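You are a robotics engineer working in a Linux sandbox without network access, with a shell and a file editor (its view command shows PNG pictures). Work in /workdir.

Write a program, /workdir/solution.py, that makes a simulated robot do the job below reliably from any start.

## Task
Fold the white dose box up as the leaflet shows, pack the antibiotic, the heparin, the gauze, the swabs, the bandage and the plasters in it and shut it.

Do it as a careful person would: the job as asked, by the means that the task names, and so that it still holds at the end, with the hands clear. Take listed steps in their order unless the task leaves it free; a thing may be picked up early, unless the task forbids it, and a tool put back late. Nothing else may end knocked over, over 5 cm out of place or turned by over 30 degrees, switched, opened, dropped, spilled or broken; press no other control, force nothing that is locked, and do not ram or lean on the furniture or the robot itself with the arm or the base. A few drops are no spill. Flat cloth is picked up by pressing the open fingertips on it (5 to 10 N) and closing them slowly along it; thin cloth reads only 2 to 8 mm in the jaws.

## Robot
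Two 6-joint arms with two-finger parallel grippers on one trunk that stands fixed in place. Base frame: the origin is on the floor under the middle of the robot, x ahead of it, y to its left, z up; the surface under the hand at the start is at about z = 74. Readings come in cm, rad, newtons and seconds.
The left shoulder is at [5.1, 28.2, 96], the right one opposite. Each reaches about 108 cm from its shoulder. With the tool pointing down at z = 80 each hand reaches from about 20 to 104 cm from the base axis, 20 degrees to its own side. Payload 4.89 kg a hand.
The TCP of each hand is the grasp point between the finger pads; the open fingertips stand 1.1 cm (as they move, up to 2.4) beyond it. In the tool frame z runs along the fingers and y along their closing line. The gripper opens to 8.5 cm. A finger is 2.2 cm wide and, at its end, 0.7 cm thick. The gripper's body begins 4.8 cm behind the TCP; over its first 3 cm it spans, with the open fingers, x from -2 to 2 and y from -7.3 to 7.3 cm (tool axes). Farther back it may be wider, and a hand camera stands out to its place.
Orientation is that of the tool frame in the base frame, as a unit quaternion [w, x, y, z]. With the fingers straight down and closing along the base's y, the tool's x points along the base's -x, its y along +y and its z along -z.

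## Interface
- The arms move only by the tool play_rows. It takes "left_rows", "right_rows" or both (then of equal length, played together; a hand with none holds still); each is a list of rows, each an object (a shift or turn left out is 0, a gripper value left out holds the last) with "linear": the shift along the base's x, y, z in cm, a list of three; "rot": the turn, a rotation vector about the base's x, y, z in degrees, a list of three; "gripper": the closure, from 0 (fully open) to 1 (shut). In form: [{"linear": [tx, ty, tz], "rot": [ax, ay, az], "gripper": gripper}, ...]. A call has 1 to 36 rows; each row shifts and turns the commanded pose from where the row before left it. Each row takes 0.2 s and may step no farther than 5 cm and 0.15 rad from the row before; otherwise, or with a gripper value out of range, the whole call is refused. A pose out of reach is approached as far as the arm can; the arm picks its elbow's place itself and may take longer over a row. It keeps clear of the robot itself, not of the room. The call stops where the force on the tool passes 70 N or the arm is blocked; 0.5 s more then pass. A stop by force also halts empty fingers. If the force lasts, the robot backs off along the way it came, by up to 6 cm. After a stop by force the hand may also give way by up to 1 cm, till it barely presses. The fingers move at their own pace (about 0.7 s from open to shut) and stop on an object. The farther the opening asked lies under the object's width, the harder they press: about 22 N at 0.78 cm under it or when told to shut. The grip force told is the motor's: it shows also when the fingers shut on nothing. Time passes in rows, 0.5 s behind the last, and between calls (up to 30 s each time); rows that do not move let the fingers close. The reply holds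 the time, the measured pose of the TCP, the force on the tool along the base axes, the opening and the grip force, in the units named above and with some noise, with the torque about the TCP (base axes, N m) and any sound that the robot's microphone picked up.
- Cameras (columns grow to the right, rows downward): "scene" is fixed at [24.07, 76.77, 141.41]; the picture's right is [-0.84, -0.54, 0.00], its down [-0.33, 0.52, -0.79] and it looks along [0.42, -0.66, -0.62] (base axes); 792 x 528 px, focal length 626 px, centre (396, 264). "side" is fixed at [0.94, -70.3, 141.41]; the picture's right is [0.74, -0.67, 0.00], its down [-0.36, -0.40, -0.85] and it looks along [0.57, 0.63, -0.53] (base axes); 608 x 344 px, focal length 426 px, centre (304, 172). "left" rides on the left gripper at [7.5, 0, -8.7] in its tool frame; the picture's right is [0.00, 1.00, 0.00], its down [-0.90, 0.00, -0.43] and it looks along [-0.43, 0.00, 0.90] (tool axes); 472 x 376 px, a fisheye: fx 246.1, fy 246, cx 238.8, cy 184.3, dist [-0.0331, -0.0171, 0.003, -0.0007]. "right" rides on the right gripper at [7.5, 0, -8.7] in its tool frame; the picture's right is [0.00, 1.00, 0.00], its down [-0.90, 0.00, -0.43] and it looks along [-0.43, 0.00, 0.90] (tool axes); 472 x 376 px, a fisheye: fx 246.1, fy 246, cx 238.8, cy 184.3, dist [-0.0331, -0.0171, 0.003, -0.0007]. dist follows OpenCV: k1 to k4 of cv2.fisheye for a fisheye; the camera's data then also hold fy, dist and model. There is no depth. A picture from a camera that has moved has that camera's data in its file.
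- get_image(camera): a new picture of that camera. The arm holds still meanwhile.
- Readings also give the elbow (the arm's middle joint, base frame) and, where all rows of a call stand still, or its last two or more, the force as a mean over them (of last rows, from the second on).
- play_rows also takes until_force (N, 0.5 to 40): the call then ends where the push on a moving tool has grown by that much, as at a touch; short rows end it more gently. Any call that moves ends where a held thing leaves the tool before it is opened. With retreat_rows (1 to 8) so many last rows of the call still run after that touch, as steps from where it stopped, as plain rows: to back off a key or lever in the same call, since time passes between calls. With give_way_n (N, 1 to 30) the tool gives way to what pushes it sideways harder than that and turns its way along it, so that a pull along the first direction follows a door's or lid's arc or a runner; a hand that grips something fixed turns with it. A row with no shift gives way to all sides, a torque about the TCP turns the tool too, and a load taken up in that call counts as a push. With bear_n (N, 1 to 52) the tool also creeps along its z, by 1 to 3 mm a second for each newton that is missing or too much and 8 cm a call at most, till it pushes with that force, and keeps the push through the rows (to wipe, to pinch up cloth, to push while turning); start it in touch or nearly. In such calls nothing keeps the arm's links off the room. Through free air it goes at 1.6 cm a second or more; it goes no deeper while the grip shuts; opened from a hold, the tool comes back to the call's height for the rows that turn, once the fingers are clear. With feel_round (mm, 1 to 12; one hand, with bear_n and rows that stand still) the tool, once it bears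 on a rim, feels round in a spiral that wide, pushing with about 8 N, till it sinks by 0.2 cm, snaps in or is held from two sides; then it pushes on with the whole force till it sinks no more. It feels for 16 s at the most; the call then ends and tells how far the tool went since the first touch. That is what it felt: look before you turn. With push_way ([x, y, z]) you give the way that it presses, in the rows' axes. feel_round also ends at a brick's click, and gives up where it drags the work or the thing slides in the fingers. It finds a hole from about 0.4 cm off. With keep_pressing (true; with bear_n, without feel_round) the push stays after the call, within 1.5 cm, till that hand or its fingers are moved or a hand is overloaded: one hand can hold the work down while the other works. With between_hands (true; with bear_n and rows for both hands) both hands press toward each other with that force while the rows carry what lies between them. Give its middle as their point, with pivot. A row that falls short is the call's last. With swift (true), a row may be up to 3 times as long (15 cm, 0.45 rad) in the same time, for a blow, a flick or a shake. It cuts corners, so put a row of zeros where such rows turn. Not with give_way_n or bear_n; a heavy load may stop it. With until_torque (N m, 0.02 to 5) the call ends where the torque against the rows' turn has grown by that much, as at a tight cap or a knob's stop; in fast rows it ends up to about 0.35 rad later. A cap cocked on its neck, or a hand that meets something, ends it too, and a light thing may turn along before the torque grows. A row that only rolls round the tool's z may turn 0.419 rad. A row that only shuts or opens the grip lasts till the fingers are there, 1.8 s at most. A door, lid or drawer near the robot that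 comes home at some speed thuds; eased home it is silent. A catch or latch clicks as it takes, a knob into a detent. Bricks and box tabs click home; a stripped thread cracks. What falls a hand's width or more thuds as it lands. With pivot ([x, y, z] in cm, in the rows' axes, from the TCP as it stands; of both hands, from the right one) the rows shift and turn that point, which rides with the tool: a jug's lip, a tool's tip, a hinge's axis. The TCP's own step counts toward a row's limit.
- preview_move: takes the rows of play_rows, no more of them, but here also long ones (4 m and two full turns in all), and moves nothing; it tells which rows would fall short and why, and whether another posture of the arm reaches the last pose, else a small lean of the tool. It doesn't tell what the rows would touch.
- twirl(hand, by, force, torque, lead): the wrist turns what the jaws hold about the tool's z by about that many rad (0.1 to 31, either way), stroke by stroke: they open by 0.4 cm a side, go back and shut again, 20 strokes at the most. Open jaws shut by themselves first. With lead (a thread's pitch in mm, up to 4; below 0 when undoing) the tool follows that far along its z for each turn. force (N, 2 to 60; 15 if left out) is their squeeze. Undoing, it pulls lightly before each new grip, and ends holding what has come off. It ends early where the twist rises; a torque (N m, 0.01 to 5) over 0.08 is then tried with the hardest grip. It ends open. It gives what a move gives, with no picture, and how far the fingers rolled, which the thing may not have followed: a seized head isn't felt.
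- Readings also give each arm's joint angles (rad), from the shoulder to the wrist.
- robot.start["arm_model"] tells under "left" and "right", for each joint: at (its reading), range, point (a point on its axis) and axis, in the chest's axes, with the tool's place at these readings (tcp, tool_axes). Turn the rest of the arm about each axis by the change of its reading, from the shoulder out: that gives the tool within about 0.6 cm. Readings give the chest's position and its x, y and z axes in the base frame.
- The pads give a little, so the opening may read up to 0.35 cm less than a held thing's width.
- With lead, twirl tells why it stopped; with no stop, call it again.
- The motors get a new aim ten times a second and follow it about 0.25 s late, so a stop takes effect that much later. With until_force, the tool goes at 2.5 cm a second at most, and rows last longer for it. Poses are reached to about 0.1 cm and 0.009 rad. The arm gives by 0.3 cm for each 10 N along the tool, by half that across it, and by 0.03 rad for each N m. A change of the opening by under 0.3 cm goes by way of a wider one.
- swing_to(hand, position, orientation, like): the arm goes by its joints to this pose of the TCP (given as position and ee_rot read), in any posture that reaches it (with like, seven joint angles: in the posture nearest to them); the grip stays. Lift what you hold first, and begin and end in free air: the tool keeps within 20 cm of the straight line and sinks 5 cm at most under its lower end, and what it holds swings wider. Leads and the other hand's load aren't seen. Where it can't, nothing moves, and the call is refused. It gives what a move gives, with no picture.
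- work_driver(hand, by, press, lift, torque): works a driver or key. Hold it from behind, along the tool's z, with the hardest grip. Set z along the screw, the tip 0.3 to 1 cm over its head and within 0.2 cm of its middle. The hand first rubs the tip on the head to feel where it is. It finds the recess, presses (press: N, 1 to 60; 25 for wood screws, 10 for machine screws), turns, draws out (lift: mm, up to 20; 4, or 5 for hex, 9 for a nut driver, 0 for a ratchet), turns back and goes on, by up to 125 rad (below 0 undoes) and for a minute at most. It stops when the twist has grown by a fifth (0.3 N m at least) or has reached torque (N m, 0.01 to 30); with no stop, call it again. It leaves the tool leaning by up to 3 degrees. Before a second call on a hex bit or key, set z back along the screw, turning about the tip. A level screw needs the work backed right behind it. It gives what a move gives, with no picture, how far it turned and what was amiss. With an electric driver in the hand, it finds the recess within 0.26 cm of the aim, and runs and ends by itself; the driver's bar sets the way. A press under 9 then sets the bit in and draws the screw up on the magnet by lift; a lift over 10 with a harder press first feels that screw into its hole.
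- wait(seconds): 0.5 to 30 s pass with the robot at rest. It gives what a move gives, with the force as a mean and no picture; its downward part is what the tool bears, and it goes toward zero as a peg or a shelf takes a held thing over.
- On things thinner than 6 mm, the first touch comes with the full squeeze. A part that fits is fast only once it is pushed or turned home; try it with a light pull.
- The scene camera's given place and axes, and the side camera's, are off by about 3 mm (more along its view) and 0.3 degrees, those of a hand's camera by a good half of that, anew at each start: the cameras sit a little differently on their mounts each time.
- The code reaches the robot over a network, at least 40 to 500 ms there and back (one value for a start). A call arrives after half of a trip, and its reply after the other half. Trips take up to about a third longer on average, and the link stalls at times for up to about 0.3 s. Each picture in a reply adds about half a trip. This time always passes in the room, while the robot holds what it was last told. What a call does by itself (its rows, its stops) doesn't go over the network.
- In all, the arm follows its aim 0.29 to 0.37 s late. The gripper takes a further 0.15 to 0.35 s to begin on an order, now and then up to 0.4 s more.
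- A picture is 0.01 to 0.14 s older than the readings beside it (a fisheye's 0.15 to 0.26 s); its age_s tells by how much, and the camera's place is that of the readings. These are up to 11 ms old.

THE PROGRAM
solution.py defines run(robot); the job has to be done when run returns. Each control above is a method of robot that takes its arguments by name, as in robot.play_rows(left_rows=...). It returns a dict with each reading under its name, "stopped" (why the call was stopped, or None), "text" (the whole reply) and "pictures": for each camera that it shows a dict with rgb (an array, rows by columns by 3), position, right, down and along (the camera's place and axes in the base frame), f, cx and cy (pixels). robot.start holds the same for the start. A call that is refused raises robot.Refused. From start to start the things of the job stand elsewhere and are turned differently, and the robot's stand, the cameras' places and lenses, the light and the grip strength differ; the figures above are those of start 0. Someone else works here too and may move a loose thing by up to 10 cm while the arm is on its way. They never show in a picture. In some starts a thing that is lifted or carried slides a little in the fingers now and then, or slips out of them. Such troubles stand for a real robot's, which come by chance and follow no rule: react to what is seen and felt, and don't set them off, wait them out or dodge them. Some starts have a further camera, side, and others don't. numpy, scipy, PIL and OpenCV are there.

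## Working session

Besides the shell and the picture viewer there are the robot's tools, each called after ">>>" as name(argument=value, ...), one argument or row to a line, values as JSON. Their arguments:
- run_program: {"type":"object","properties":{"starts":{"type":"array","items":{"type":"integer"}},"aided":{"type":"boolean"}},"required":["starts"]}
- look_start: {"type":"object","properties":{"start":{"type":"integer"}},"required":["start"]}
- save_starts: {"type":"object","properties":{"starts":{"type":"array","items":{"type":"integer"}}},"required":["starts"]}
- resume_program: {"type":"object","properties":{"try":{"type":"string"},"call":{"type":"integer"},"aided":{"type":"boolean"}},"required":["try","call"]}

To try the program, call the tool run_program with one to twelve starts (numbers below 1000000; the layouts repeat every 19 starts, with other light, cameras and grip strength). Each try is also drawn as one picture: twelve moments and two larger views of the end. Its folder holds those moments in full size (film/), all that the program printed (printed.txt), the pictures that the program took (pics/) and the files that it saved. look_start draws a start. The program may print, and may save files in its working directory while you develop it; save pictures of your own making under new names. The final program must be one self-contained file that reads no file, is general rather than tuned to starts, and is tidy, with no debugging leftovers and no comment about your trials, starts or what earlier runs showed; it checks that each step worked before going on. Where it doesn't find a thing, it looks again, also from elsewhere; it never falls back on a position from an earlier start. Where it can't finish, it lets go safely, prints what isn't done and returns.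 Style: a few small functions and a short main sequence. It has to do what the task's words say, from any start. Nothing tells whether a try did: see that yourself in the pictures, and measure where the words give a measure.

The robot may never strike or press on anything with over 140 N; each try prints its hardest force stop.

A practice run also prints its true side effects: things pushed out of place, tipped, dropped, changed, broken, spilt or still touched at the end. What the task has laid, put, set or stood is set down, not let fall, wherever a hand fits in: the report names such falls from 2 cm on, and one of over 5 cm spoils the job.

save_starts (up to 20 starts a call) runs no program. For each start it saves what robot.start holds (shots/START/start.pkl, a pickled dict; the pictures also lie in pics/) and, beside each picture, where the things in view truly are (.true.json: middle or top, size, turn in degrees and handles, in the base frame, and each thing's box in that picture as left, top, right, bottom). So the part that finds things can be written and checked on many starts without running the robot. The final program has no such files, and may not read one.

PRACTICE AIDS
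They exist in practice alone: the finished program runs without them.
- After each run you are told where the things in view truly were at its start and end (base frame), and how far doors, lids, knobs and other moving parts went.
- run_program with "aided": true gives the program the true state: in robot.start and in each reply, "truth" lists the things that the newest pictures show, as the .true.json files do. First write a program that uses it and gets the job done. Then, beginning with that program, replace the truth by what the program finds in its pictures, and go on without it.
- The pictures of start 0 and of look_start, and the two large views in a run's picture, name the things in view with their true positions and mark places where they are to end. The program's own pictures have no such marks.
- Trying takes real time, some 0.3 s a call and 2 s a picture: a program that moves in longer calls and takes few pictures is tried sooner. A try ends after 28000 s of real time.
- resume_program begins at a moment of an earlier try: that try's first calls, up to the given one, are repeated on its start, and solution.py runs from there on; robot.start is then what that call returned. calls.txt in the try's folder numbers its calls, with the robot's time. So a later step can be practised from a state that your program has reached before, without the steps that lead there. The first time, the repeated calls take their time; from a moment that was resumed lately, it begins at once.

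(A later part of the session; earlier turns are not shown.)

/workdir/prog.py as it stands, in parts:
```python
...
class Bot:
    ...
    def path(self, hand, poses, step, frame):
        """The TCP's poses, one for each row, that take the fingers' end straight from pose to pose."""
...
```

```bash
cd /workdir && python3 -c "
from PIL import Image, ImageDraw
import glob
ds=sorted(glob.glob('runs/070_start*'))
ims=[]
for d in ds:
    f=sorted(glob.glob(d+'/film/*.png'))[-1]
    im=Image.open(f).convert('RGB'); print(d,f,im.size)
    im=im.resize((640,int(640*im.size[1]/im.size[0])))
    ImageDraw.Draw(im).text((5,5),d[-4:],fill=(255,0,0))
    ims.append(im)
w,h=ims[0].size
M=Image.new('RGB',(w*3,h*4))
for i,im in enumerate(ims): M.paste(im,((i%3)*w,(i//3)*h))
M.save('end_070_montage.png')
"; for d in runs/070_start*; do echo "$d $(wc -l < $d/calls.txt) $(cmp $d/solution.py solution.py && echo same)"; done; head -30 runs/070_start9641/calls.txt; grep -n -i "left the\|slip\|thud\|leaves" runs/070_start*/calls.txt | head -30
```

```text
runs/070_start9581 runs/070_start9581/film/11_888s.png (640, 400)
runs/070_start9601 runs/070_start9601/film/11_830s.png (640, 400)
runs/070_start9621 runs/070_start9621/film/11_898s.png (640, 400)
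runs/070_start9641 runs/070_start9641/film/11_1015s.png (640, 400)
runs/070_start9661 runs/070_start9661/film/11_940s.png (640, 400)
runs/070_start9681 runs/070_start9681/film/11_1061s.png (640, 400)
runs/070_start9701 runs/070_start9701/film/11_934s.png (640, 400)
runs/070_start9721 runs/070_start9721/film/11_889s.png (640, 400)
runs/070_start9741 runs/070_start9741/film/11_913s.png (640, 400)
runs/070_start9761 runs/070_start9761/film/11_1021s.png (640, 400)
runs/070_start9781 runs/070_start9781/film/11_927s.png (640, 400)
runs/070_start9801 runs/070_start9801/film/11_950s.png (640, 400)
runs/070_start9581 391 same
runs/070_start9601 362 same
runs/070_start9621 361 same
runs/070_start9641 458 same
runs/070_start9661 428 same
runs/070_start9681 373 same
runs/070_start9701 393 same
runs/070_start9721 374 same
runs/070_start9741 391 same
runs/070_start9761 431 same
runs/070_start9781 392 same
runs/070_start9801 362 same
1 1.9 s play_rows
2 2.0 s get_image
3 2.1 s get_image
4 4.6 s play_rows
5 4.7 s get_image
6 4.8 s get_image
7 8.7 s play_rows
8 8.8 s get_image
9 8.8 s get_image
10 12.0 s play_rows
11 12.0 s get_image
12 12.1 s get_image
13 15.5 s play_rows
14 15.6 s get_image
15 15.7 s get_image
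16 18.5 s play_rows
17 18.5 s get_image
18 18.6 s get_image
19 21.2 s play_rows
20 21.2 s get_image
21 21.3 s get_image
22 25.4 s play_rows
23 26.9 s play_rows
24 27.8 s play_rows
25 29.7 s play_rows
26 33.0 s play_rows
27 34.9 s play_rows
28 36.8 s play_rows
29 38.6 s play_rows
30 38.7 s get_image
```

View /workdir/end_070_montage.png

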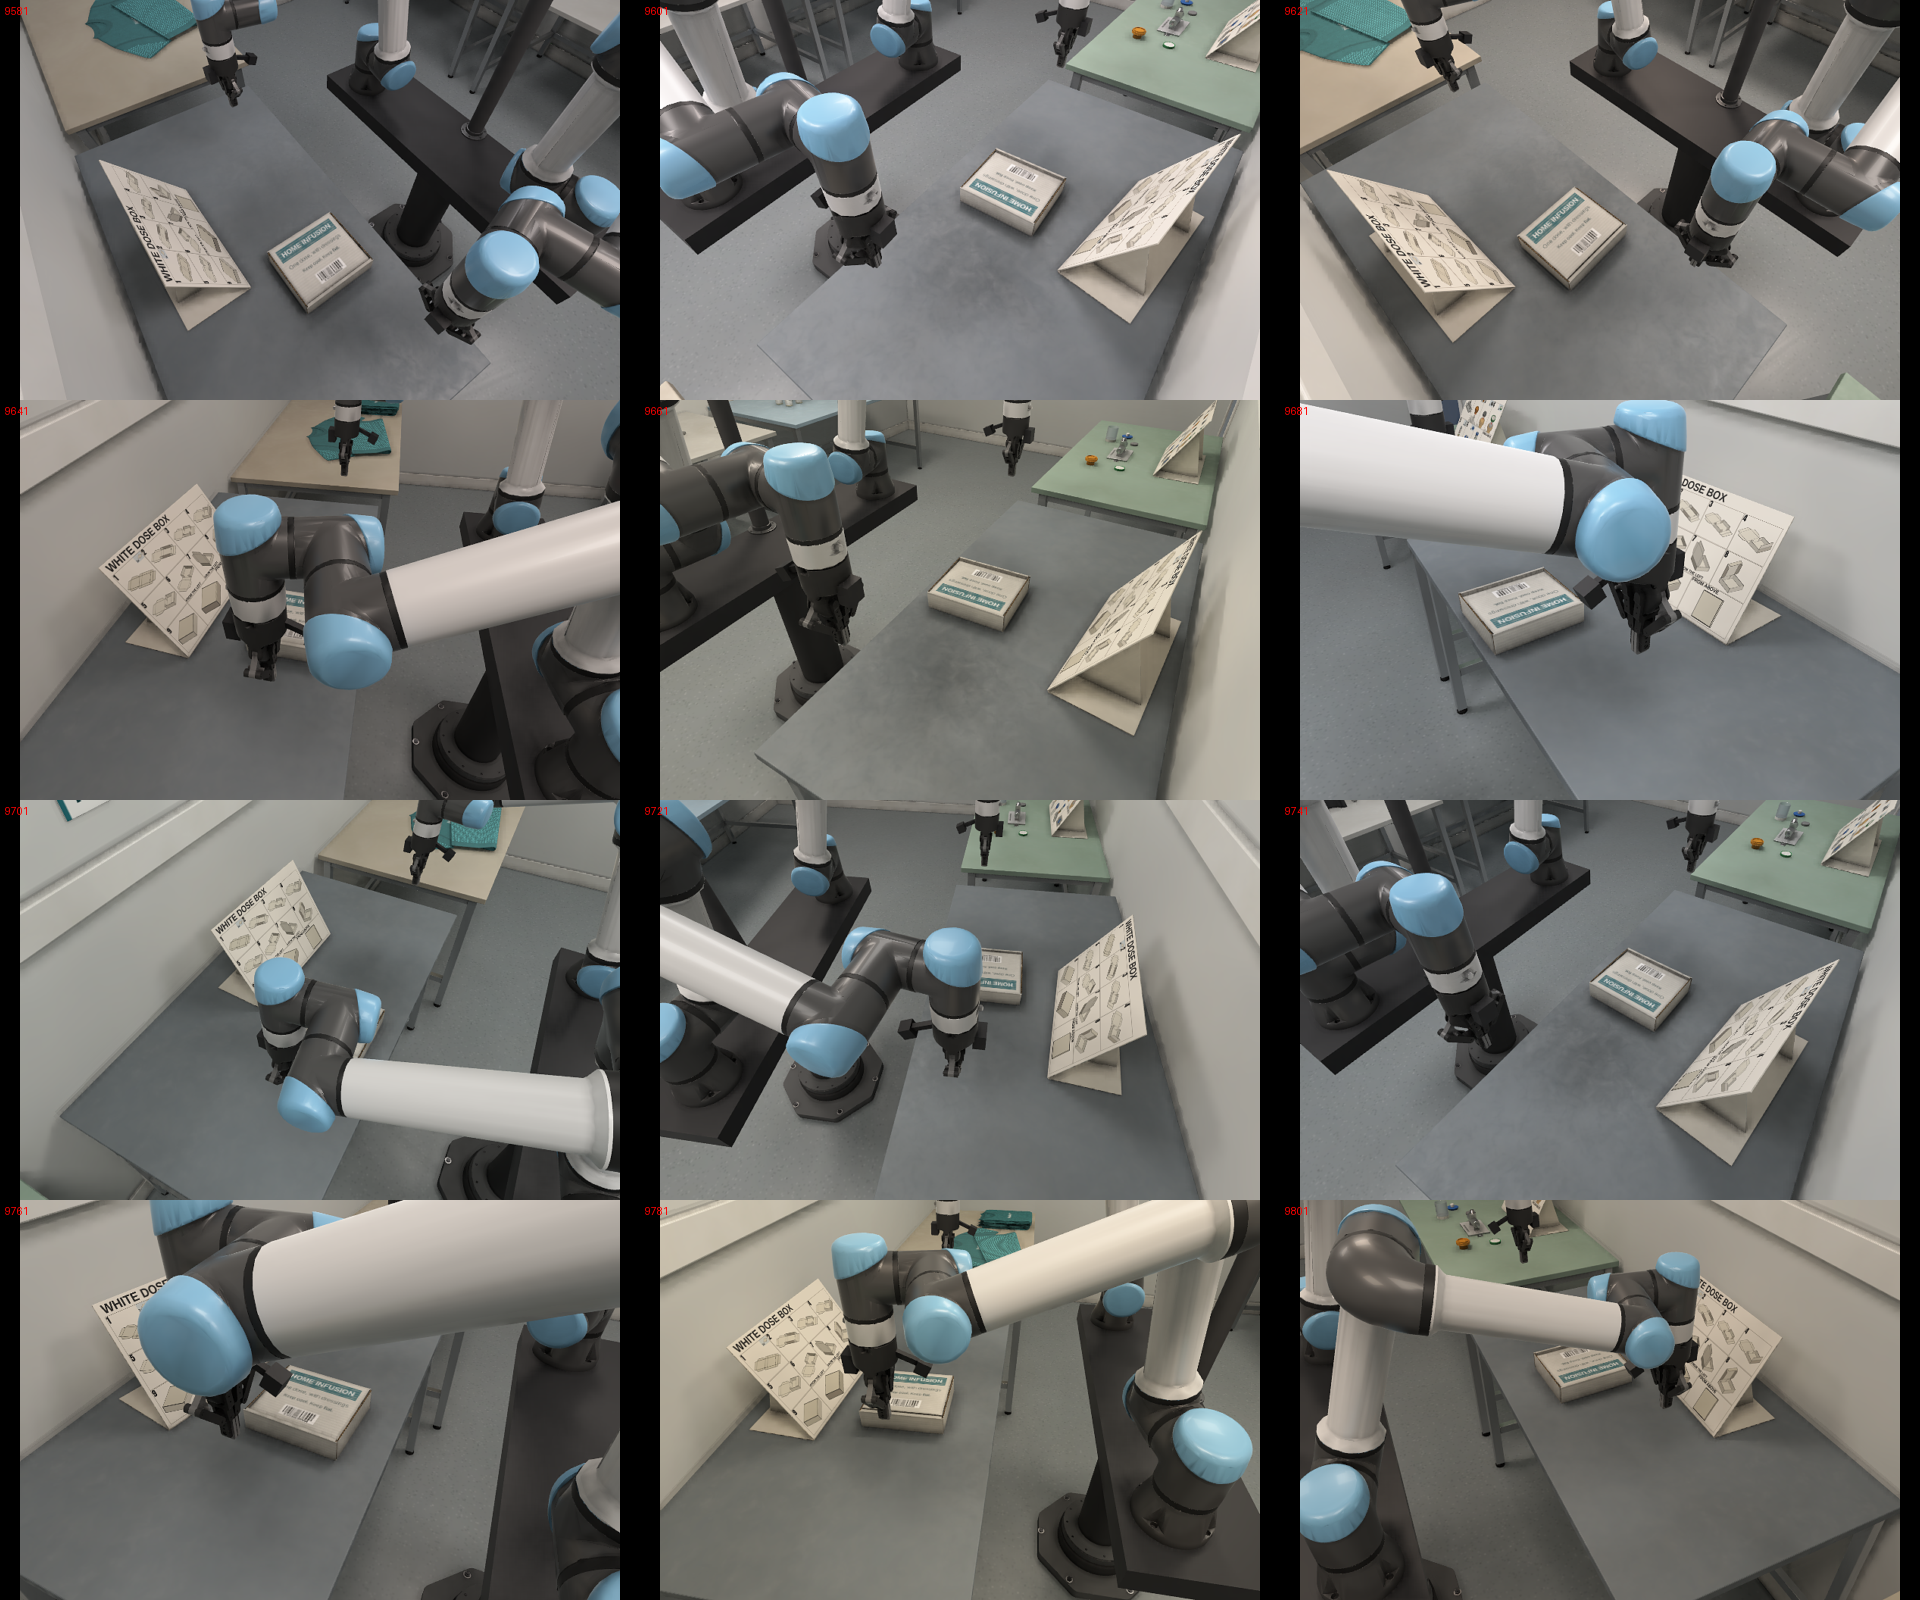

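```bash
cd /workdir && grep -n "^def " solution.py | sed -n 1,200p; sed -n '/^def run/,$p' solution.py; for d in runs/070_start*; do echo "$d pics $(ls $d/pics/*.png 2>/dev/null | wc -l) $(awk '{print $4}' $d/calls.txt | sort | uniq -c | tr '\n' ' ')"; done; ls runs/070_start9641/pics | head -20
```

```text
60:def vec(*values):
64:def cs(angle):
68:def rx(angle):
72:def ry(angle):
76:def rz(angle):
80:def wrap(angle, period=180):
101:def apart(one, other):
105:def mirrored(half):
109:def edge_marks(*chains, z=CARD):
200:def whiteness(view, grid, height=CARD):
210:def table_shows(view, frame, points):
223:def search_frame(views, marks, near, radius):
240:def edge_offsets(view, frame, marks, reach):
250:def robust_solve(slope, offset, prior, reach):
260:def frame_slope(marks):
265:def fit_frame(views, frame, marks):
276:def card_beyond(view, frame, marks):
283:def find_frame(views, near, marks):
294:def fit_mounts(views, frame):
309:def pack_patches(view, grid, name, height):
324:def pack_in(views, grid, name, rough):
339:def bare_table(views):
354:def closure(opening):
481:def locate(bot, hand, marks, v, height=30):
493:def look_in_box(bot, hand):
498:def pin(bot, hand, v, sight, turn=UPRIGHT, force=45):
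517:def hold_front(bot):
531:def hand_for(place):
535:def reach_of(hand, x, y):
540:def survey(bot, eyes):
548:def find_packs(bot, names, views=()):
560:def look_at_pack(bot, hand, name):
578:def sight_pack(bot, name):
596:def footprint(name, place):
602:def clear_of_packs(bot, name):
608:def clear_of_walls(bot):
612:def grippable(bot, name, x, y, margin):
622:def free_spot(bot, name, room, sliding):
638:def home_of(bot, name):
642:def draw(bot, hand, name, spot, lean, above, force):
655:def slide(bot, hand, name):
675:def squeezes(bot, hand):
679:def holds(bot, hand, name):
684:def release(bot, hand):
689:def grip(bot, hand, name):
707:def pick(bot, name):
725:def set_down(bot, hand, name, place):
734:def carry(bot, hand, name, stops, height):
751:def find_leaflet(bot, views):
761:def between(start, end, share):
765:def needed_room(start, end):
771:def in_the_way(bot, room):
775:def suits(bot, place):
783:def work_place(bot):
798:def drag_blank(bot, goal):
818:def find_blank(bot):
829:def calibrate(bot):
840:def make_room(bot):
863:def lowest_corner(turn):
869:def touching(point, normal, turn):
875:def towards_lid(angle):
880:def pry(bot, hand, edge, out, length, turn, rock, angle, force, gap=0.7):
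906:def has_left(bot, hand, middle, along):
912:def crease(bot, hand, hold, hinge, out, length, turn, rock, most):
934:def fold_sides(bot):
949:def fold_ear(bot, hand, side):
962:def fold_ears(bot, hand, hold):
974:def pin_for_front(bot):
978:def fold_front_ears(bot):
982:def on_front(wall, top, inner, along):
988:def behind_front(wall, over):
993:def holding_front(wall, top, inner, along=2.0):
998:def grip_inner_wall(bot, force):
1013:def turn_inner_wall(bot):
1019:def raise_front_wall(bot):
1030:def roll_inner_wall(bot):
1049:def push_inner_wall(bot):
1061:def seat_tabs(bot):
1080:def fold_front(bot):
1098:def pin_for_back(bot):
1102:def fold_back_ears(bot):
1107:def behind_lid(wall, lid, lean):
1113:def lift_lid(bot, end, force):
1127:def raise_back_wall(bot):
1146:def crease_lid(bot):
1161:def put_in(bot, hand, name):
1172:def seen_in_box(bot, view, name):
1177:def lies_well(bot, name, place):
1184:def put_away(bot, name):
1198:def pack_box(bot):
1210:def swing_lid(bot):
1220:def press_lid(bot):
1232:def is_shut(bot):
1240:def shut_lid(bot):
1270:def let_go(bot):
1281:def run(robot):
def run(robot):
    bot = Bot(robot)
    for index, (_, step) in enumerate(STEPS):
        try:
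            step(bot)
        except (Failed, robot.Refused) as reason:
            let_go(bot)
            print(f'Stopped: {reason}. Not done: {"; ".join(what for what, _ in STEPS[index:])}.')
            return
    print('The box is folded, packed and shut.')
runs/070_start9581 pics 77      73 get_image     309 play_rows       9 wait 
runs/070_start9601 pics 71      67 get_image     286 play_rows       9 wait 
runs/070_start9621 pics 68      64 get_image     288 play_rows       9 wait 
runs/070_start9641 pics 88      84 get_image     364 play_rows      10 wait 
runs/070_start9661 pics 83      79 get_image     340 play_rows       9 wait 
runs/070_start9681 pics 71      67 get_image     296 play_rows      10 wait 
runs/070_start9701 pics 75      71 get_image     312 play_rows      10 wait 
runs/070_start9721 pics 67      63 get_image     302 play_rows       9 wait 
runs/070_start9741 pics 76      72 get_image     310 play_rows       9 wait 
runs/070_start9761 pics 93      89 get_image     332 play_rows      10 wait 
runs/070_start9781 pics 75      71 get_image     312 play_rows       9 wait 
runs/070_start9801 pics 69      65 get_image     288 play_rows       9 wait 
000_left.json
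000_left.png
000_right.json
000_right.png
000_scene.json
000_scene.png
000_side.json
000_side.png
002_left.json
002_left.png
003_right.json
003_right.png
005_left.json
005_left.png
006_right.json
006_right.png
009_left.json
009_left.png
010_right.json
010_right.png
```

```bash
cd /workdir && sed -n 548,750p solution.py; sed -n 1161,1268p solution.py
```

```text
def find_packs(bot, names, views=()):
    """Note roughly where these packs lie, looking again from other places for those not seen."""
    for eyes in SURVEYS:
        views = views if views and eyes is SURVEYS[0] else survey(bot, eyes)
        found = {name: pack_in(views, Grid(30, 115, -75, 75, 0.25), name, True) for name in names}
        bot.packs.update({name: place for name, place in found.items() if place})
        names = [name for name in names if not found[name]]
        if not names:
            return
    raise Failed('not to be seen: ' + ', '.join(names))


def look_at_pack(bot, hand, name):
    """How a pack lies, seen from above; where glare or a tilt spoils that, two slanted views may settle it."""
    def views(*offsets):
        eyes = [(min(place.x - back, 87), place.y - inward * side, 32, 70 * side) for back, inward in offsets]
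        return [bot.look({hand: eye}, Frame())[0] for eye in eyes]

    place, side = bot.packs[name], HANDS[hand]
    grid, above = Grid.around(place, 18, 0.1), views((0, 0))
    seen = pack_in(above, grid, name, False)
    if seen:
        return seen
    slanted = views((13, 0), (6, 13))
    one, other = (pack_in([view], grid, name, False) for view in slanted)
    if one and other and apart(one, other) < 1:
        return one
    return pack_in(above, grid, name, True) or pack_in(slanted, grid, name, True)


def sight_pack(bot, name):
    """Bring a camera right over the pack to see just how it lies. Returns the hand."""
    for _ in range(5):
        place = bot.packs[name]
        hand = hand_for(place)
        bot.make_way(hand)
        bot.rise(hand, 21)
        bot.move(hand, [(vec(min(place.x, bot.box.x + 8), place.y, 22), rz(35 * HANDS[hand]))], frame=Frame())
        seen = look_at_pack(bot, hand, name)
        if not seen:
            find_packs(bot, [name])
            continue
        bot.packs[name] = seen
        if apart(seen, place) < 2.5:
            return hand
    raise Failed(f'the {name} cannot be made out')


def footprint(name, place):
    length, width, _ = PACKS[name][1]
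    corners = [(a * length / 2, b * width / 2, 0) for a, b in ((1, 1), (1, -1), (-1, -1), (-1, 1))]
    return ROOM.fill(place.to_base(corners))


def clear_of_packs(bot, name):
    """A map of the distance to the nearest other pack."""
    others = [footprint(other, place) for other, place in bot.packs.items() if other != name]
    return ROOM.distance(np.any(others, axis=0))


def clear_of_walls(bot):
    return ROOM.distance(ROOM.trace(bot.box.to_base(WALLS)) & bot.folded)


def grippable(bot, name, x, y, margin):
    """Where the pack, turned as it is, would be within reach, clear of the leaflet and open to the fingers."""
    place, walls = bot.packs[name], clear_of_walls(bot)
    spots, across = np.stack([x, y], axis=-1), place.turn.apply(V)[:2] * (PACKS[name][1][1] / 2 + 1.2)
    room = np.minimum(clear_of_packs(bot, name), walls - 0.5)
    return ((reach_of(hand_for(place), x, y) < 89 - 3 * margin)
            & (ROOM.distance(bot.leaflet)[ROOM.index(spots)] > 10.5 + margin) & (walls[ROOM.index(spots)] > 2)
            & (np.minimum(room[ROOM.index(spots + across)], room[ROOM.index(spots - across)]) > 1.2 + margin))


def free_spot(bot, name, room, sliding):
    """The nearest new spot outside the room where the pack is easy to grip; if it slides, by a clear path."""
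    start = bot.packs[name]
    side, others = HANDS[hand_for(start)], clear_of_packs(bot, name)
    beyond = np.maximum(0, ROOM.y * side - (ROOM.y[bot.table] * side).max())
    cost = np.hypot(ROOM.x - start.x, ROOM.y - start.y) + 2 * beyond
    good = ((ROOM.distance(room) > 5) & (others > 6) & grippable(bot, name, ROOM.x, ROOM.y, 1.5)
            & (ROOM.x >= ROOM.x[bot.table].min()) & (beyond < 7) & (ROOM.y * side > 0) & (cost > 2))
    blocked = np.minimum(np.minimum(others, ROOM.distance(room)) + 1.5, ROOM.distance(bot.leaflet))
    for x, y in np.c_[ROOM.x[good], ROOM.y[good]][np.argsort(cost[good])]:
        way = blocked[ROOM.index(np.linspace((start.x, start.y), (x, y), 20))]
        if not sliding or way.min() >= min(5, way[0] - 0.3):
            return Frame(x, y, start.yaw)
    raise Failed(f'there is no free spot for the {name}')


def home_of(bot, name):
    return bot.box.moved(*PACKS[name][2])


def draw(bot, hand, name, spot, lean, above, force):
    """Slide a pack to the spot with a fingertip on its top, feeling for that from so far above."""
    start = bot.packs[name]
    shift, begin = spot.origin - start.origin, vec(start.x, start.y, PACKS[name][1][2]) - lowest_corner(lean)
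    bot.move(hand, [(begin + UP * above + lean.apply(UP * 13), lean), (begin + UP * above, lean)], 1, frame=Frame())
    if bot.move(hand, [(begin - UP * 0.6, lean)], frame=Frame(), until_force=3):
        bot.bear(hand, force, -UP, 4)
        bot.bear(hand, force, -UP, min(36, int(np.linalg.norm(shift)) + 2), bot.box.turn.inv().apply(shift))
        bot.packs[name] = Frame(spot.x, spot.y, start.yaw)
    bot.rise(hand, 4 + above)
    bot.move(hand, [(bot.tip(hand) + bot.turn(hand).apply(UP * (17 - above)), bot.turn(hand))])


def slide(bot, hand, name):
    """Draw a pack that cannot be gripped where it lies to a better spot; in the box, to its own place."""
    start, card = bot.packs[name], ROOM.fill(bot.box.to_base(WALLS if bot.folded else BLANK))
    if not (bot.folded and card[ROOM.index(start.origin)]):
        spot = free_spot(bot, name, card, True)
    elif bot.box.to_local(start.origin)[1] > BACK[1]:
        pin(bot, 'right', -20, (RIM_MARKS, 0), force=20)
        hand, spot = 'left', home_of(bot, name)
    else:
        bot.park('right')
        hold_front(bot)
        hand, spot = 'right', bot.box.moved(0, -22)
    if not bot.folded or ROOM.distance(card)[ROOM.index(start.origin)] > 10:
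        draw(bot, hand, name, spot, rx(-15 * HANDS[hand]) * ry(-25), 1.2, 7)
    else:
        heading = np.degrees(np.arctan2(spot.y - start.y, spot.x - start.x))
        draw(bot, hand, name, spot, rz(heading) * ry(18) * rz(wrap(heading - 90) - heading), 6.5, 4)
        look_in_box(bot, hand)


def squeezes(bot, hand):
    return bot.state[hand + '_grasp_force'] > 2.5


def holds(bot, hand, name):
    """Whether the fingers squeeze something as wide or as thick as the pack."""
    return squeezes(bot, hand) and np.abs(bot.opening(hand) - vec(*PACKS[name][1][1:])).min() < 0.6


def release(bot, hand):
    bot.move(hand, [(bot.tip(hand), bot.turn(hand))] * 2, closure(bot.opening(hand) + 1.1))
    bot.rise(hand, 14)


def grip(bot, hand, name):
    """Grip the pack lightly, across its width or, if it lies on its side, its thickness, and lift it a little."""
    place, (_, width, thickness) = bot.packs[name], PACKS[name][1]
    bot.move(hand, [(UP * 14, UPRIGHT), (UP * 8.5, UPRIGHT)], closure(width + 1.6), frame=place)
    bot.move(hand, [(UP * 0.25, UPRIGHT)], frame=place, until_force=4)
    low = UP * max(0.25, bot.tip(hand)[2])
    for across in (width, thickness) if low[2] < 1.7 else ():
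        bot.move(hand, [(low, UPRIGHT)] * 4, closure(across - 0.4), frame=place)
        if squeezes(bot, hand):
            break
    if holds(bot, hand, name):
        bot.move(hand, [(UP * 3.5, UPRIGHT)], step=1.5, frame=place)
    if not holds(bot, hand, name):
        bot.move(hand, [(bot.tip(hand), bot.turn(hand))] * 2, closure(width + 1.6))
        bot.rise(hand, 21)
    return holds(bot, hand, name)


def pick(bot, name):
    """Take the pack up. Returns the hand, or None for one at its place in the box that the fingers cannot get at."""
    misses = 0
    for _ in range(9):
        hand = sight_pack(bot, name)
        place = bot.packs[name]
        if misses < 2 and grippable(bot, name, place.x, place.y, 0):
            if grip(bot, hand, name):
                return hand
            misses += 1
        elif bot.folded and apart(place, home_of(bot, name)) < 1.3:
            return None
        else:
            slide(bot, hand, name)
            misses = 0
    raise Failed(f'the {name} cannot be gripped')


def set_down(bot, hand, name, place):
    """Lower the held pack till it bears and let go, unless it has met something high."""
    touched = bot.move(hand, [(-UP * 0.7, UPRIGHT)], step=0.45, frame=place, until_force=3)
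    placed = touched and holds(bot, hand, name) and bot.tip(hand)[2] < 3.2
    if placed:
        release(bot, hand)
    return placed


def carry(bot, hand, name, stops, height):
    """Carry the held pack through these frames and set it down at the last, or else where it was. False if lost."""
    start, placed = bot.packs[name], False
    for way in ([start, *stops], [*stops[::-1], start]):
        if holds(bot, hand, name):
            bot.move(hand, [(vec(stop.x, stop.y, height), stop.turn) for stop in way], step=3, frame=Frame())
        if holds(bot, hand, name):
            placed = set_down(bot, hand, name, way[-1])
    if holds(bot, hand, name):
        raise Failed(f'the {name} cannot be set down')
    bot.packs[name] = Frame(*bot.box.to_base(bot.tip(hand))[:2], stops[-1].yaw)
    bot.rise(hand, 14)
    return placed


# ---------------------------------------------------------------- making room

def put_in(bot, hand, name):
    """Carry the held pack low and broadside over the front wall, or down the middle of the lid, to its place."""
    start, home = bot.packs[name], home_of(bot, name)
    u, v, _ = PACKS[name][2]
    level = bot.box.to_local(start.origin)[1]
    lane = [(u, min(level, 14)), (u, v)] if level > BACK[1] else [(0, max(level, -38)), (0, -6)]
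    stops = [Frame(min(start.x, bot.box.x + 7), start.y, start.yaw), *(bot.box.moved(*spot) for spot in lane), home]
    stops = [Frame(stop.x, stop.y, start.yaw + wrap(stop.yaw - start.yaw)) for stop in stops]
    return carry(bot, hand, name, stops, 7.8)


def seen_in_box(bot, view, name):
    place = pack_in([view], Grid.around(bot.box, 16, 0.1), name, True)
    return place if place and np.all(np.abs(bot.box.to_local(place.origin)[:2]) < (10, 8.5)) else None


def lies_well(bot, name, place):
    """Whether the pack lies at its place, clear of its neighbours and of where the lid's wings come down."""
    home = home_of(bot, name)
    off = bot.box.to_local(place.origin) - bot.box.to_local(home.origin)
    return np.all(np.abs(off[:2]) < (0.7, 1.3)) and abs(wrap(place.yaw - home.yaw)) < 20


def put_away(bot, name):
    """Put the pack in the box, and again if it has slipped or is not seen at its place."""
    for _ in range(6):
        hand = pick(bot, name)
        if not hand:
            return
        placed = put_in(bot, hand, name)
        seen = seen_in_box(bot, look_in_box(bot, hand), name)
        bot.packs[name] = seen or bot.packs[name]
        if placed and seen and lies_well(bot, name, seen):
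            return
    raise Failed(f'the {name} does not get into the box')


def pack_box(bot):
    """Put packs away till one picture shows all of them in the box."""
    for _ in range(4):
        view = look_in_box(bot, 'left')
        missing = [name for name in PACKS if not seen_in_box(bot, view, name)]
        if not missing:
            return
        for name in missing:
            put_away(bot, name)
    raise Failed('not all packs are seen in the box')


def swing_lid(bot):
    """Push the upright lid over till it lies level. False where it resists or the box gets away."""
    stages = [[behind_lid(90, lid, 55 - lid / 4) for lid in np.linspace(0, 34, 6)]]
    for poses in stages + [[behind_lid(90, lid, 40)] * 2 for lid in (41, 48, 56, 64, 72, 78, 84)]:
        if bot.move('right', poses, step=2) or bot.load('right') > 15 or bot.force('left')[2] < 6:
            bot.move('right', [(bot.tip('right') + vec(0, -14, 3), bot.turn('right'))], step=2)
            return False
    return True


def press_lid(bot):
    """Press till the lid is level with the walls and give the creases time to set. False if there is no lid."""
    touched = bot.move('right', [behind_lid(90, 98, 40)], step=0.3, until_force=5)
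    for _ in range(10 if touched else 0):
        bot.bear('right', 12, -UP, 10)
        if bot.tip('right')[2] < 5.7:
            bot.wait(25)
            break
    bot.rise('right', 14)
    return touched


def is_shut(bot):
    """Whether, after a while, the packs are hidden and the lid does not stand over the front wall."""
    bot.wait(10)
    view, = bot.look({'right': (-3, -13, 26, 0)})
    level = np.isfinite(edge_offsets(view, bot.box, edge_marks(RIM_EDGE[:2], z=5.55), 0.6)).mean() > 0.6
    return level and not any(seen_in_box(bot, view, name) for name in PACKS)


def shut_lid(bot):
    """Raise the lid and push it over, while the left hand holds the box and guides the flap in."""
    for force in (12, 13, 14, 12):
        bot.park('right')
        hold_front(bot)
        lift_lid(bot, 33.4, force)
        swung = swing_lid(bot)
        bot.park('left')
        if swung and press_lid(bot) and is_shut(bot):
            bot.park('right')
            return
    raise Failed('the lid does not stay shut')


# ---------------------------------------------------------------- the job

STEPS = [
    ('find the blank', calibrate),
    ('make room', make_room),
    ('fold the sides up', fold_sides),
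    ('fold the front ears in', fold_front_ears),
    ('fold the front wall and roll it in', fold_front),
    ('fold the back ears in', fold_back_ears),
    ('fold the back wall up', raise_back_wall),
    ('fold the wings and the flap in', crease_lid),
    ('pack the box', pack_box),
    ('shut the lid', shut_lid),
]
```

```bash
cd /workdir && for s in 9601 9641 9661 9761; do echo "== $s"; awk '{printf "%s", ($4=="get_image"?"I":($4=="wait"?"w":"."))} END{print ""}' runs/070_start$s/calls.txt | fold -w 200; done
```

```text
== 9601
.II.II.II.II.II.II.II..I..........II.II........II.II........II.II.....I.I.....w..I.I.....w..I........I....I.I....I.I.........................I...........I......I....I.I....I.I..........w..I..w........
.I.....w..I.I.....w..I........I.....w..I.....I..I.........I..I.........I..I.........I...I.........I..I.........I..I.........I..I..I........................w.w.I..
== 9641
.II.II.II.II.II.II.II........II.II..I........I........I..I.........I..........II.II........II.II........II.II.....I.I.....w..I.I......w..I.I......w..I........I....I.I....I.I..........................I
...........I......I....I.I....I.I..........w..I..w.........I.....w..I.I.....w..I........I.....w..I.....I..I.........I..I.........I..I.........I...I.......I..I..I.......I..I..I.........I..I.........I..
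I.........I.........I..I..I........................w.w.I..
== 9661
.II.II.II.II.II.II.II..I..........II.II........II.II........II.II........II.II.....I.I.....w..I.I......w..I........I....I.I....I.I.........................I...........I......I....I.I....I.I..........w
..I..w.........I.....w..I.I.....w..I........I.....w..I.....I..I........I..I.........I..I.........I..I.........I..I.........I..I.........I..I.........I...I.........I..I.........I..I.........I..I..I....
.....................w.w.I..
== 9761
.II.II.II.II.II.II.II.II.II..I..........II.II........II.II........II.II........II.II........II.II.II.II.........II.II.....I.I.....w..I.I.....w..I........I....I.I....I.I.........................I......
......I......I....I.I....I.I..........w..I.I..........w..I..w.........I.....w..I.I.....w..I........I.....w..I.....I..I.........I..I.........I..I.........I...I.........I..I.........I..I.........I..I..I
........................w.w.I..
```

```bash
cd /workdir && for d in runs/070_start*; do echo -n "${d: -4} "; awk '{printf "%s", ($4=="get_image"?"I":($4=="wait"?"w":"."))} END{print ""}' $d/calls.txt | sed -E 's/.*w\.\.I\.\.\.\.\.I(.*)w\.w\.I\.\.$/\1/'; done
python3 -c "
from PIL import Image, ImageDraw
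import glob,os
for s,n in (('9641',20),('9661',21)):
    fs=sorted(glob.glob(f'runs/070_start{s}/pics/*.png'))[-n:]
    M=Image.new('RGB',(380*6,303*4))
    for i,f in enumerate(fs):
        im=Image.open(f).convert('RGB').resize((380,303))
        ImageDraw.Draw(im).text((5,5),os.path.basename(f),fill=(255,0,0))
        M.paste(im,((i%6)*380,(i//6)*303))
    M.save(f'pack_{s}_montage.png')
"
```

```text
9581 ..I.........I..I.........I..I.........I...I.........I..I.........I..I.........I..I..I........................
9601 ..I.........I..I.........I..I.........I...I.........I..I.........I..I.........I..I..I........................
9621 ..I.........I..I.........I..I.........I...I.........I..I.........I..I.........I.........I..I..I........................
9641 ..I.........I..I.........I..I.........I...I.......I..I..I.......I..I..I.........I..I.........I..I.........I.........I..I..I........................
9661 ..I........I..I.........I..I.........I..I.........I..I.........I..I.........I..I.........I...I.........I..I.........I..I.........I..I..I.........................
9681 ..I.........I..I.........I..I.........I...I.......I..I..I.........I..I.........I..I.........I..I..I........................
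9701 ..I.........I..I.........I..I.........I..I.........I...I.........I..I.........I..I.........I..I..I........................
9721 ..I.........I..I.........I.........I..I.........I...I.........I..I.........I..I.........I..I.........I.........I.........I..I..I........................
9741 ..I.........I..I.........I..I.........I...I.........I..I.........I..I.........I..I..I........................
9761 ..I.........I..I.........I..I.........I...I.........I..I.........I..I.........I..I..I........................
9781 ..I.......I..I.........I..I.........I..I........I..I.......I..I..I.......I..I.........I...I.........I..I.........I..I.........I..I..I........................
9801 ..I.........I..I.........I..I........I..I.........I...I.........I..I.........I..I.........I..I..I........................
```

View /workdir/pack_9641_montage.png

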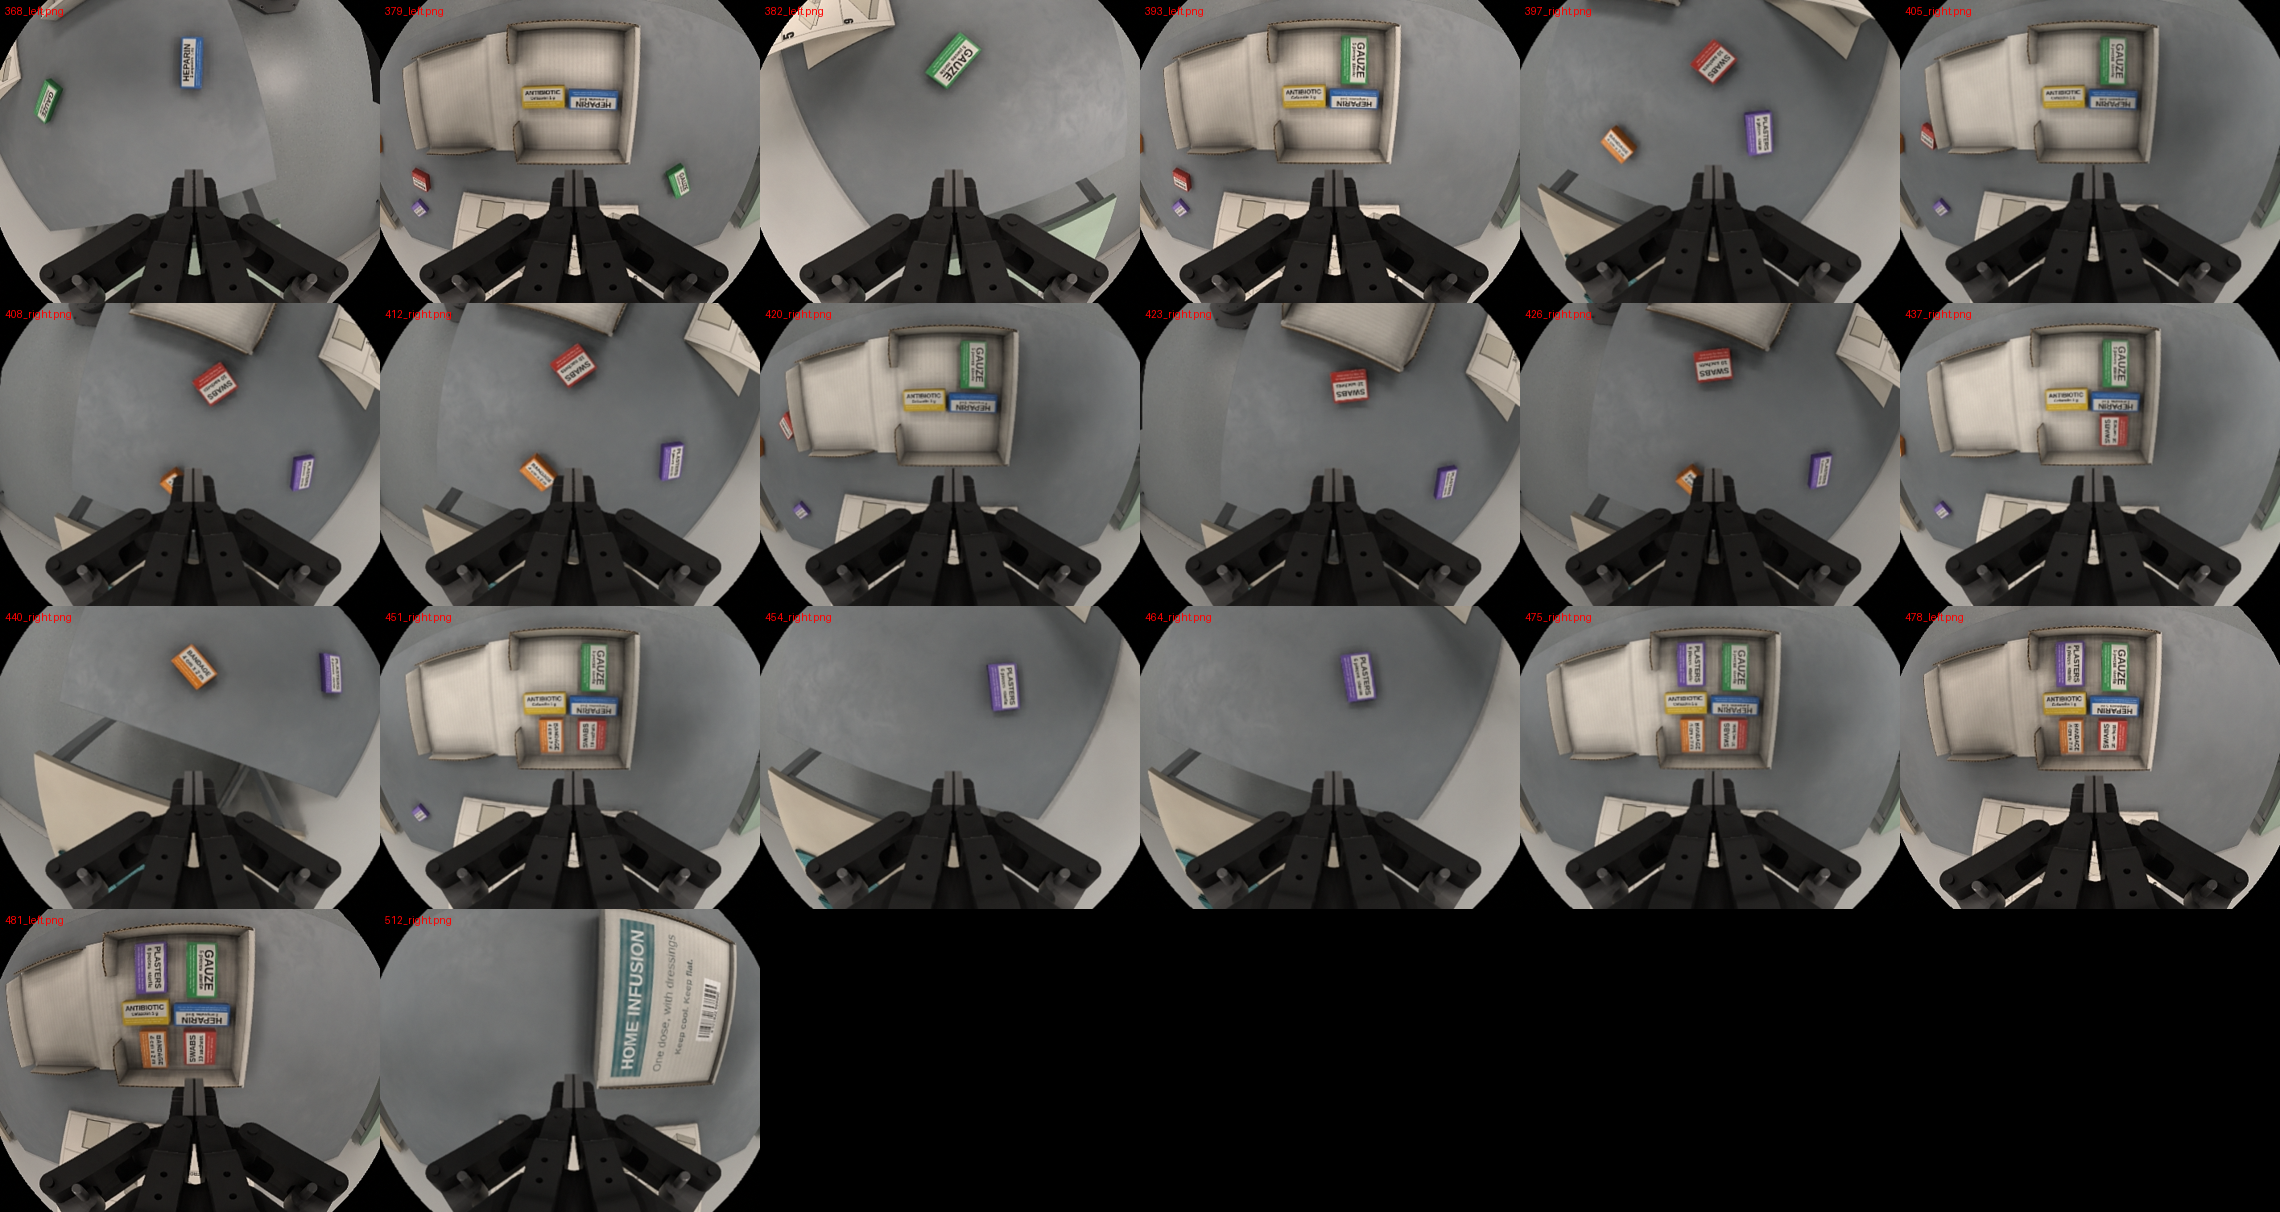

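View /workdir/pack_9661_montage.png

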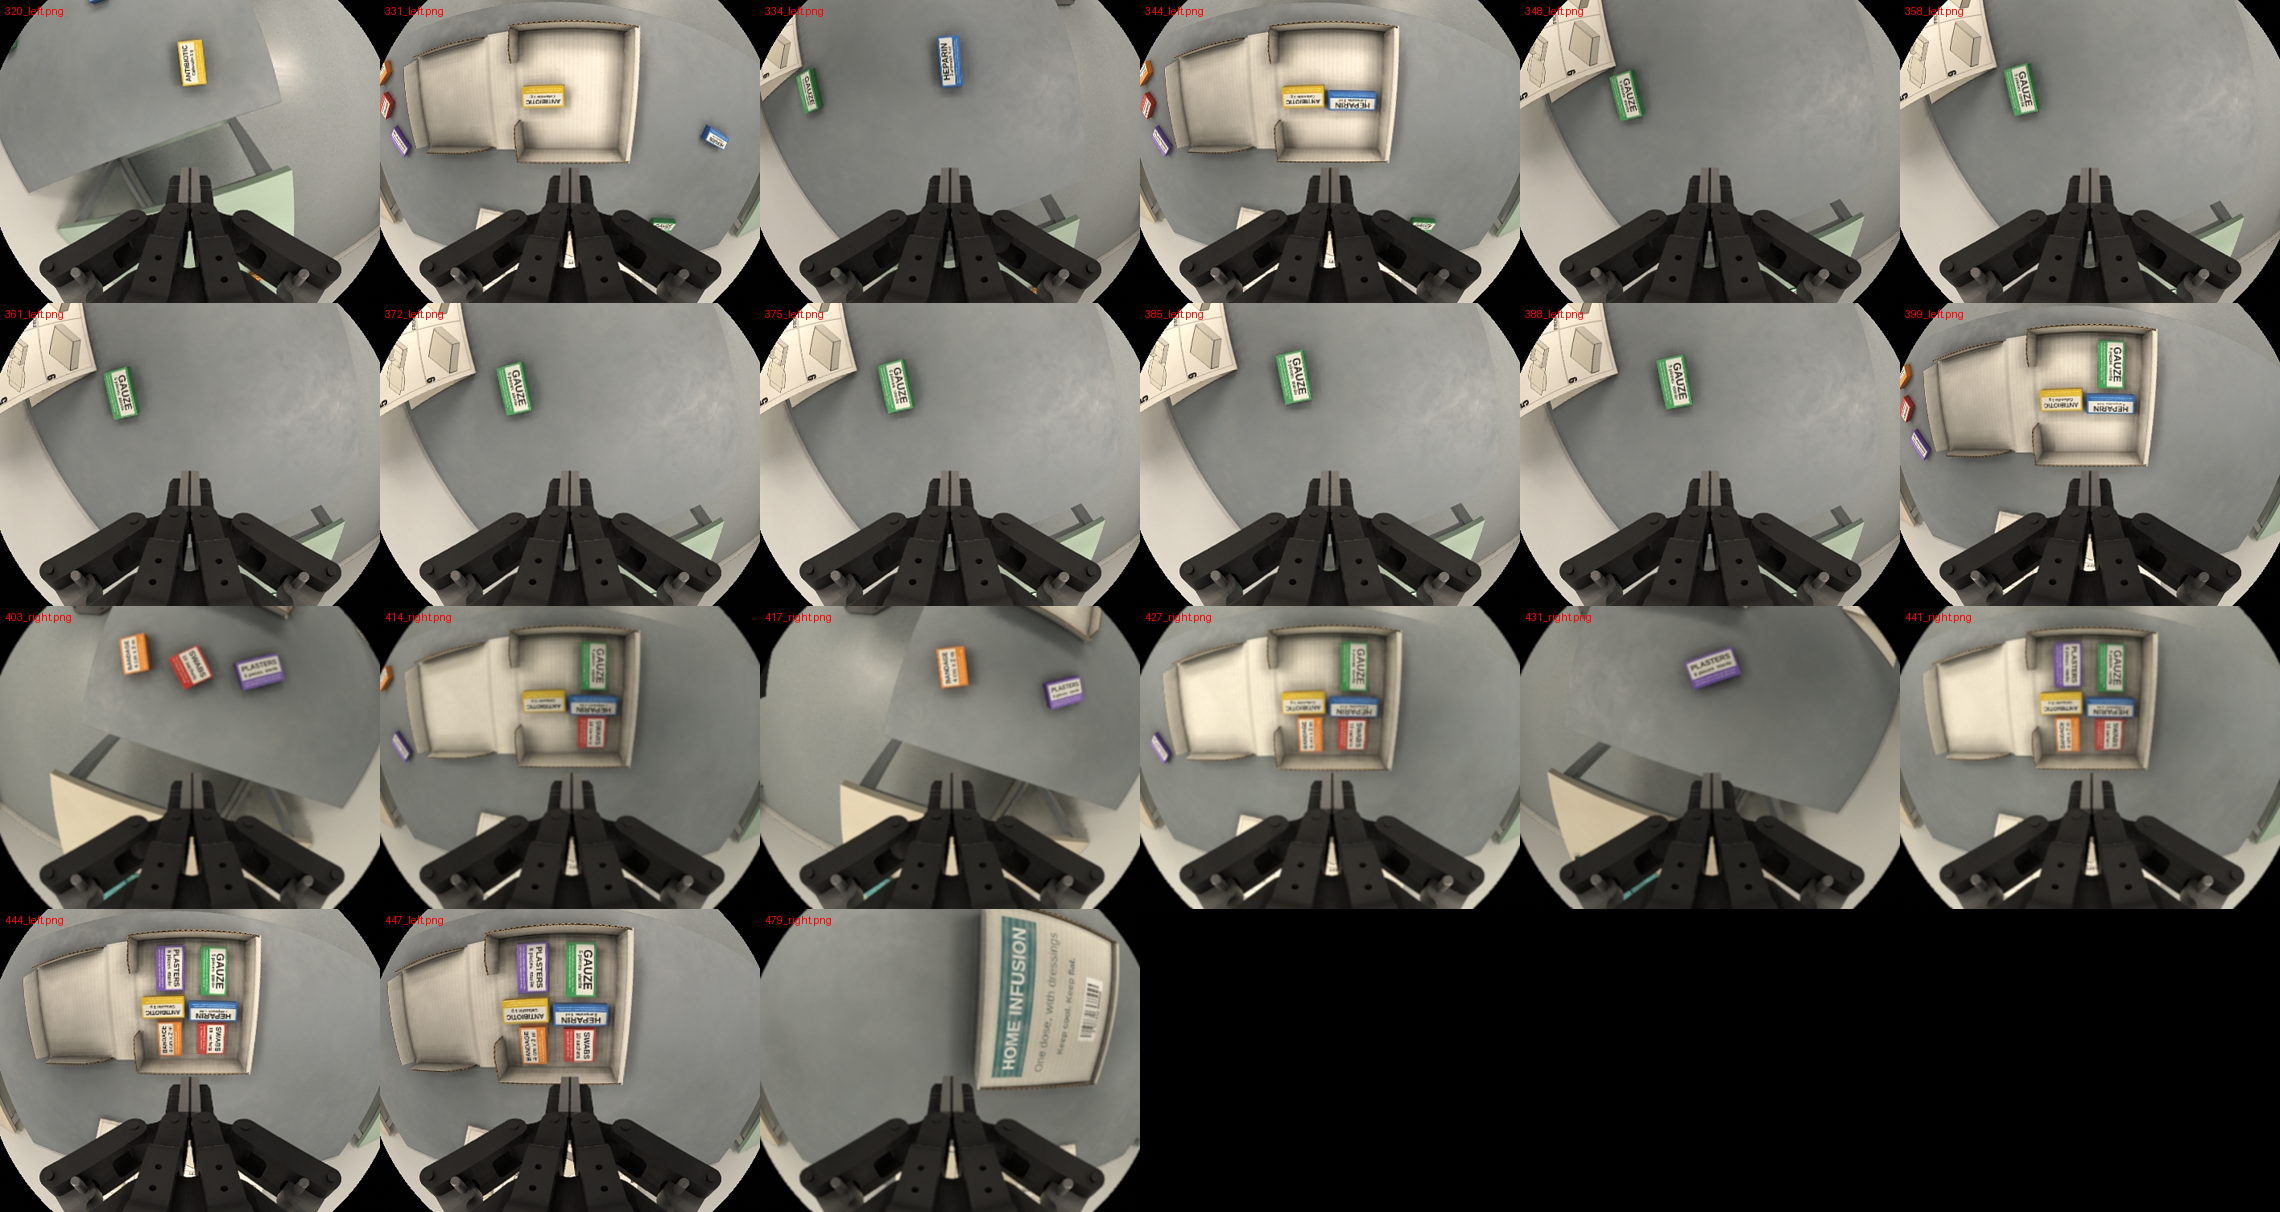

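```bash
cd /workdir && python3 -c "
from PIL import Image, ImageDraw
import glob,os
def strip(s,n):
    fs=sorted(glob.glob(f'runs/070_start{s}/pics/*.png'))[-n:-3]
    return [(s,f) for f in fs]
for name,sets in (('a',(('9681',18),('9781',24))),('b',(('9701',17),('9801',17),('9621',16),('9721',18)))):
    rows=[]
    for s,n in sets:
        l=strip(s,n)
        rows+= [l[i:i+8] for i in range(0,len(l),8)]
    W,H=270,215
    M=Image.new('RGB',(W*8,H*len(rows)))
    for r,row in enumerate(rows):
        for c,(s,f) in enumerate(row):
            im=Image.open(f).convert('RGB').resize((W,H))
            ImageDraw.Draw(im).text((5,200),s+' '+os.path.basename(f),fill=(255,255,0))
            M.paste(im,(c*W,r*H))
    M.save(f'pack_070_{name}.png')
"
```

```text
(no output)
```

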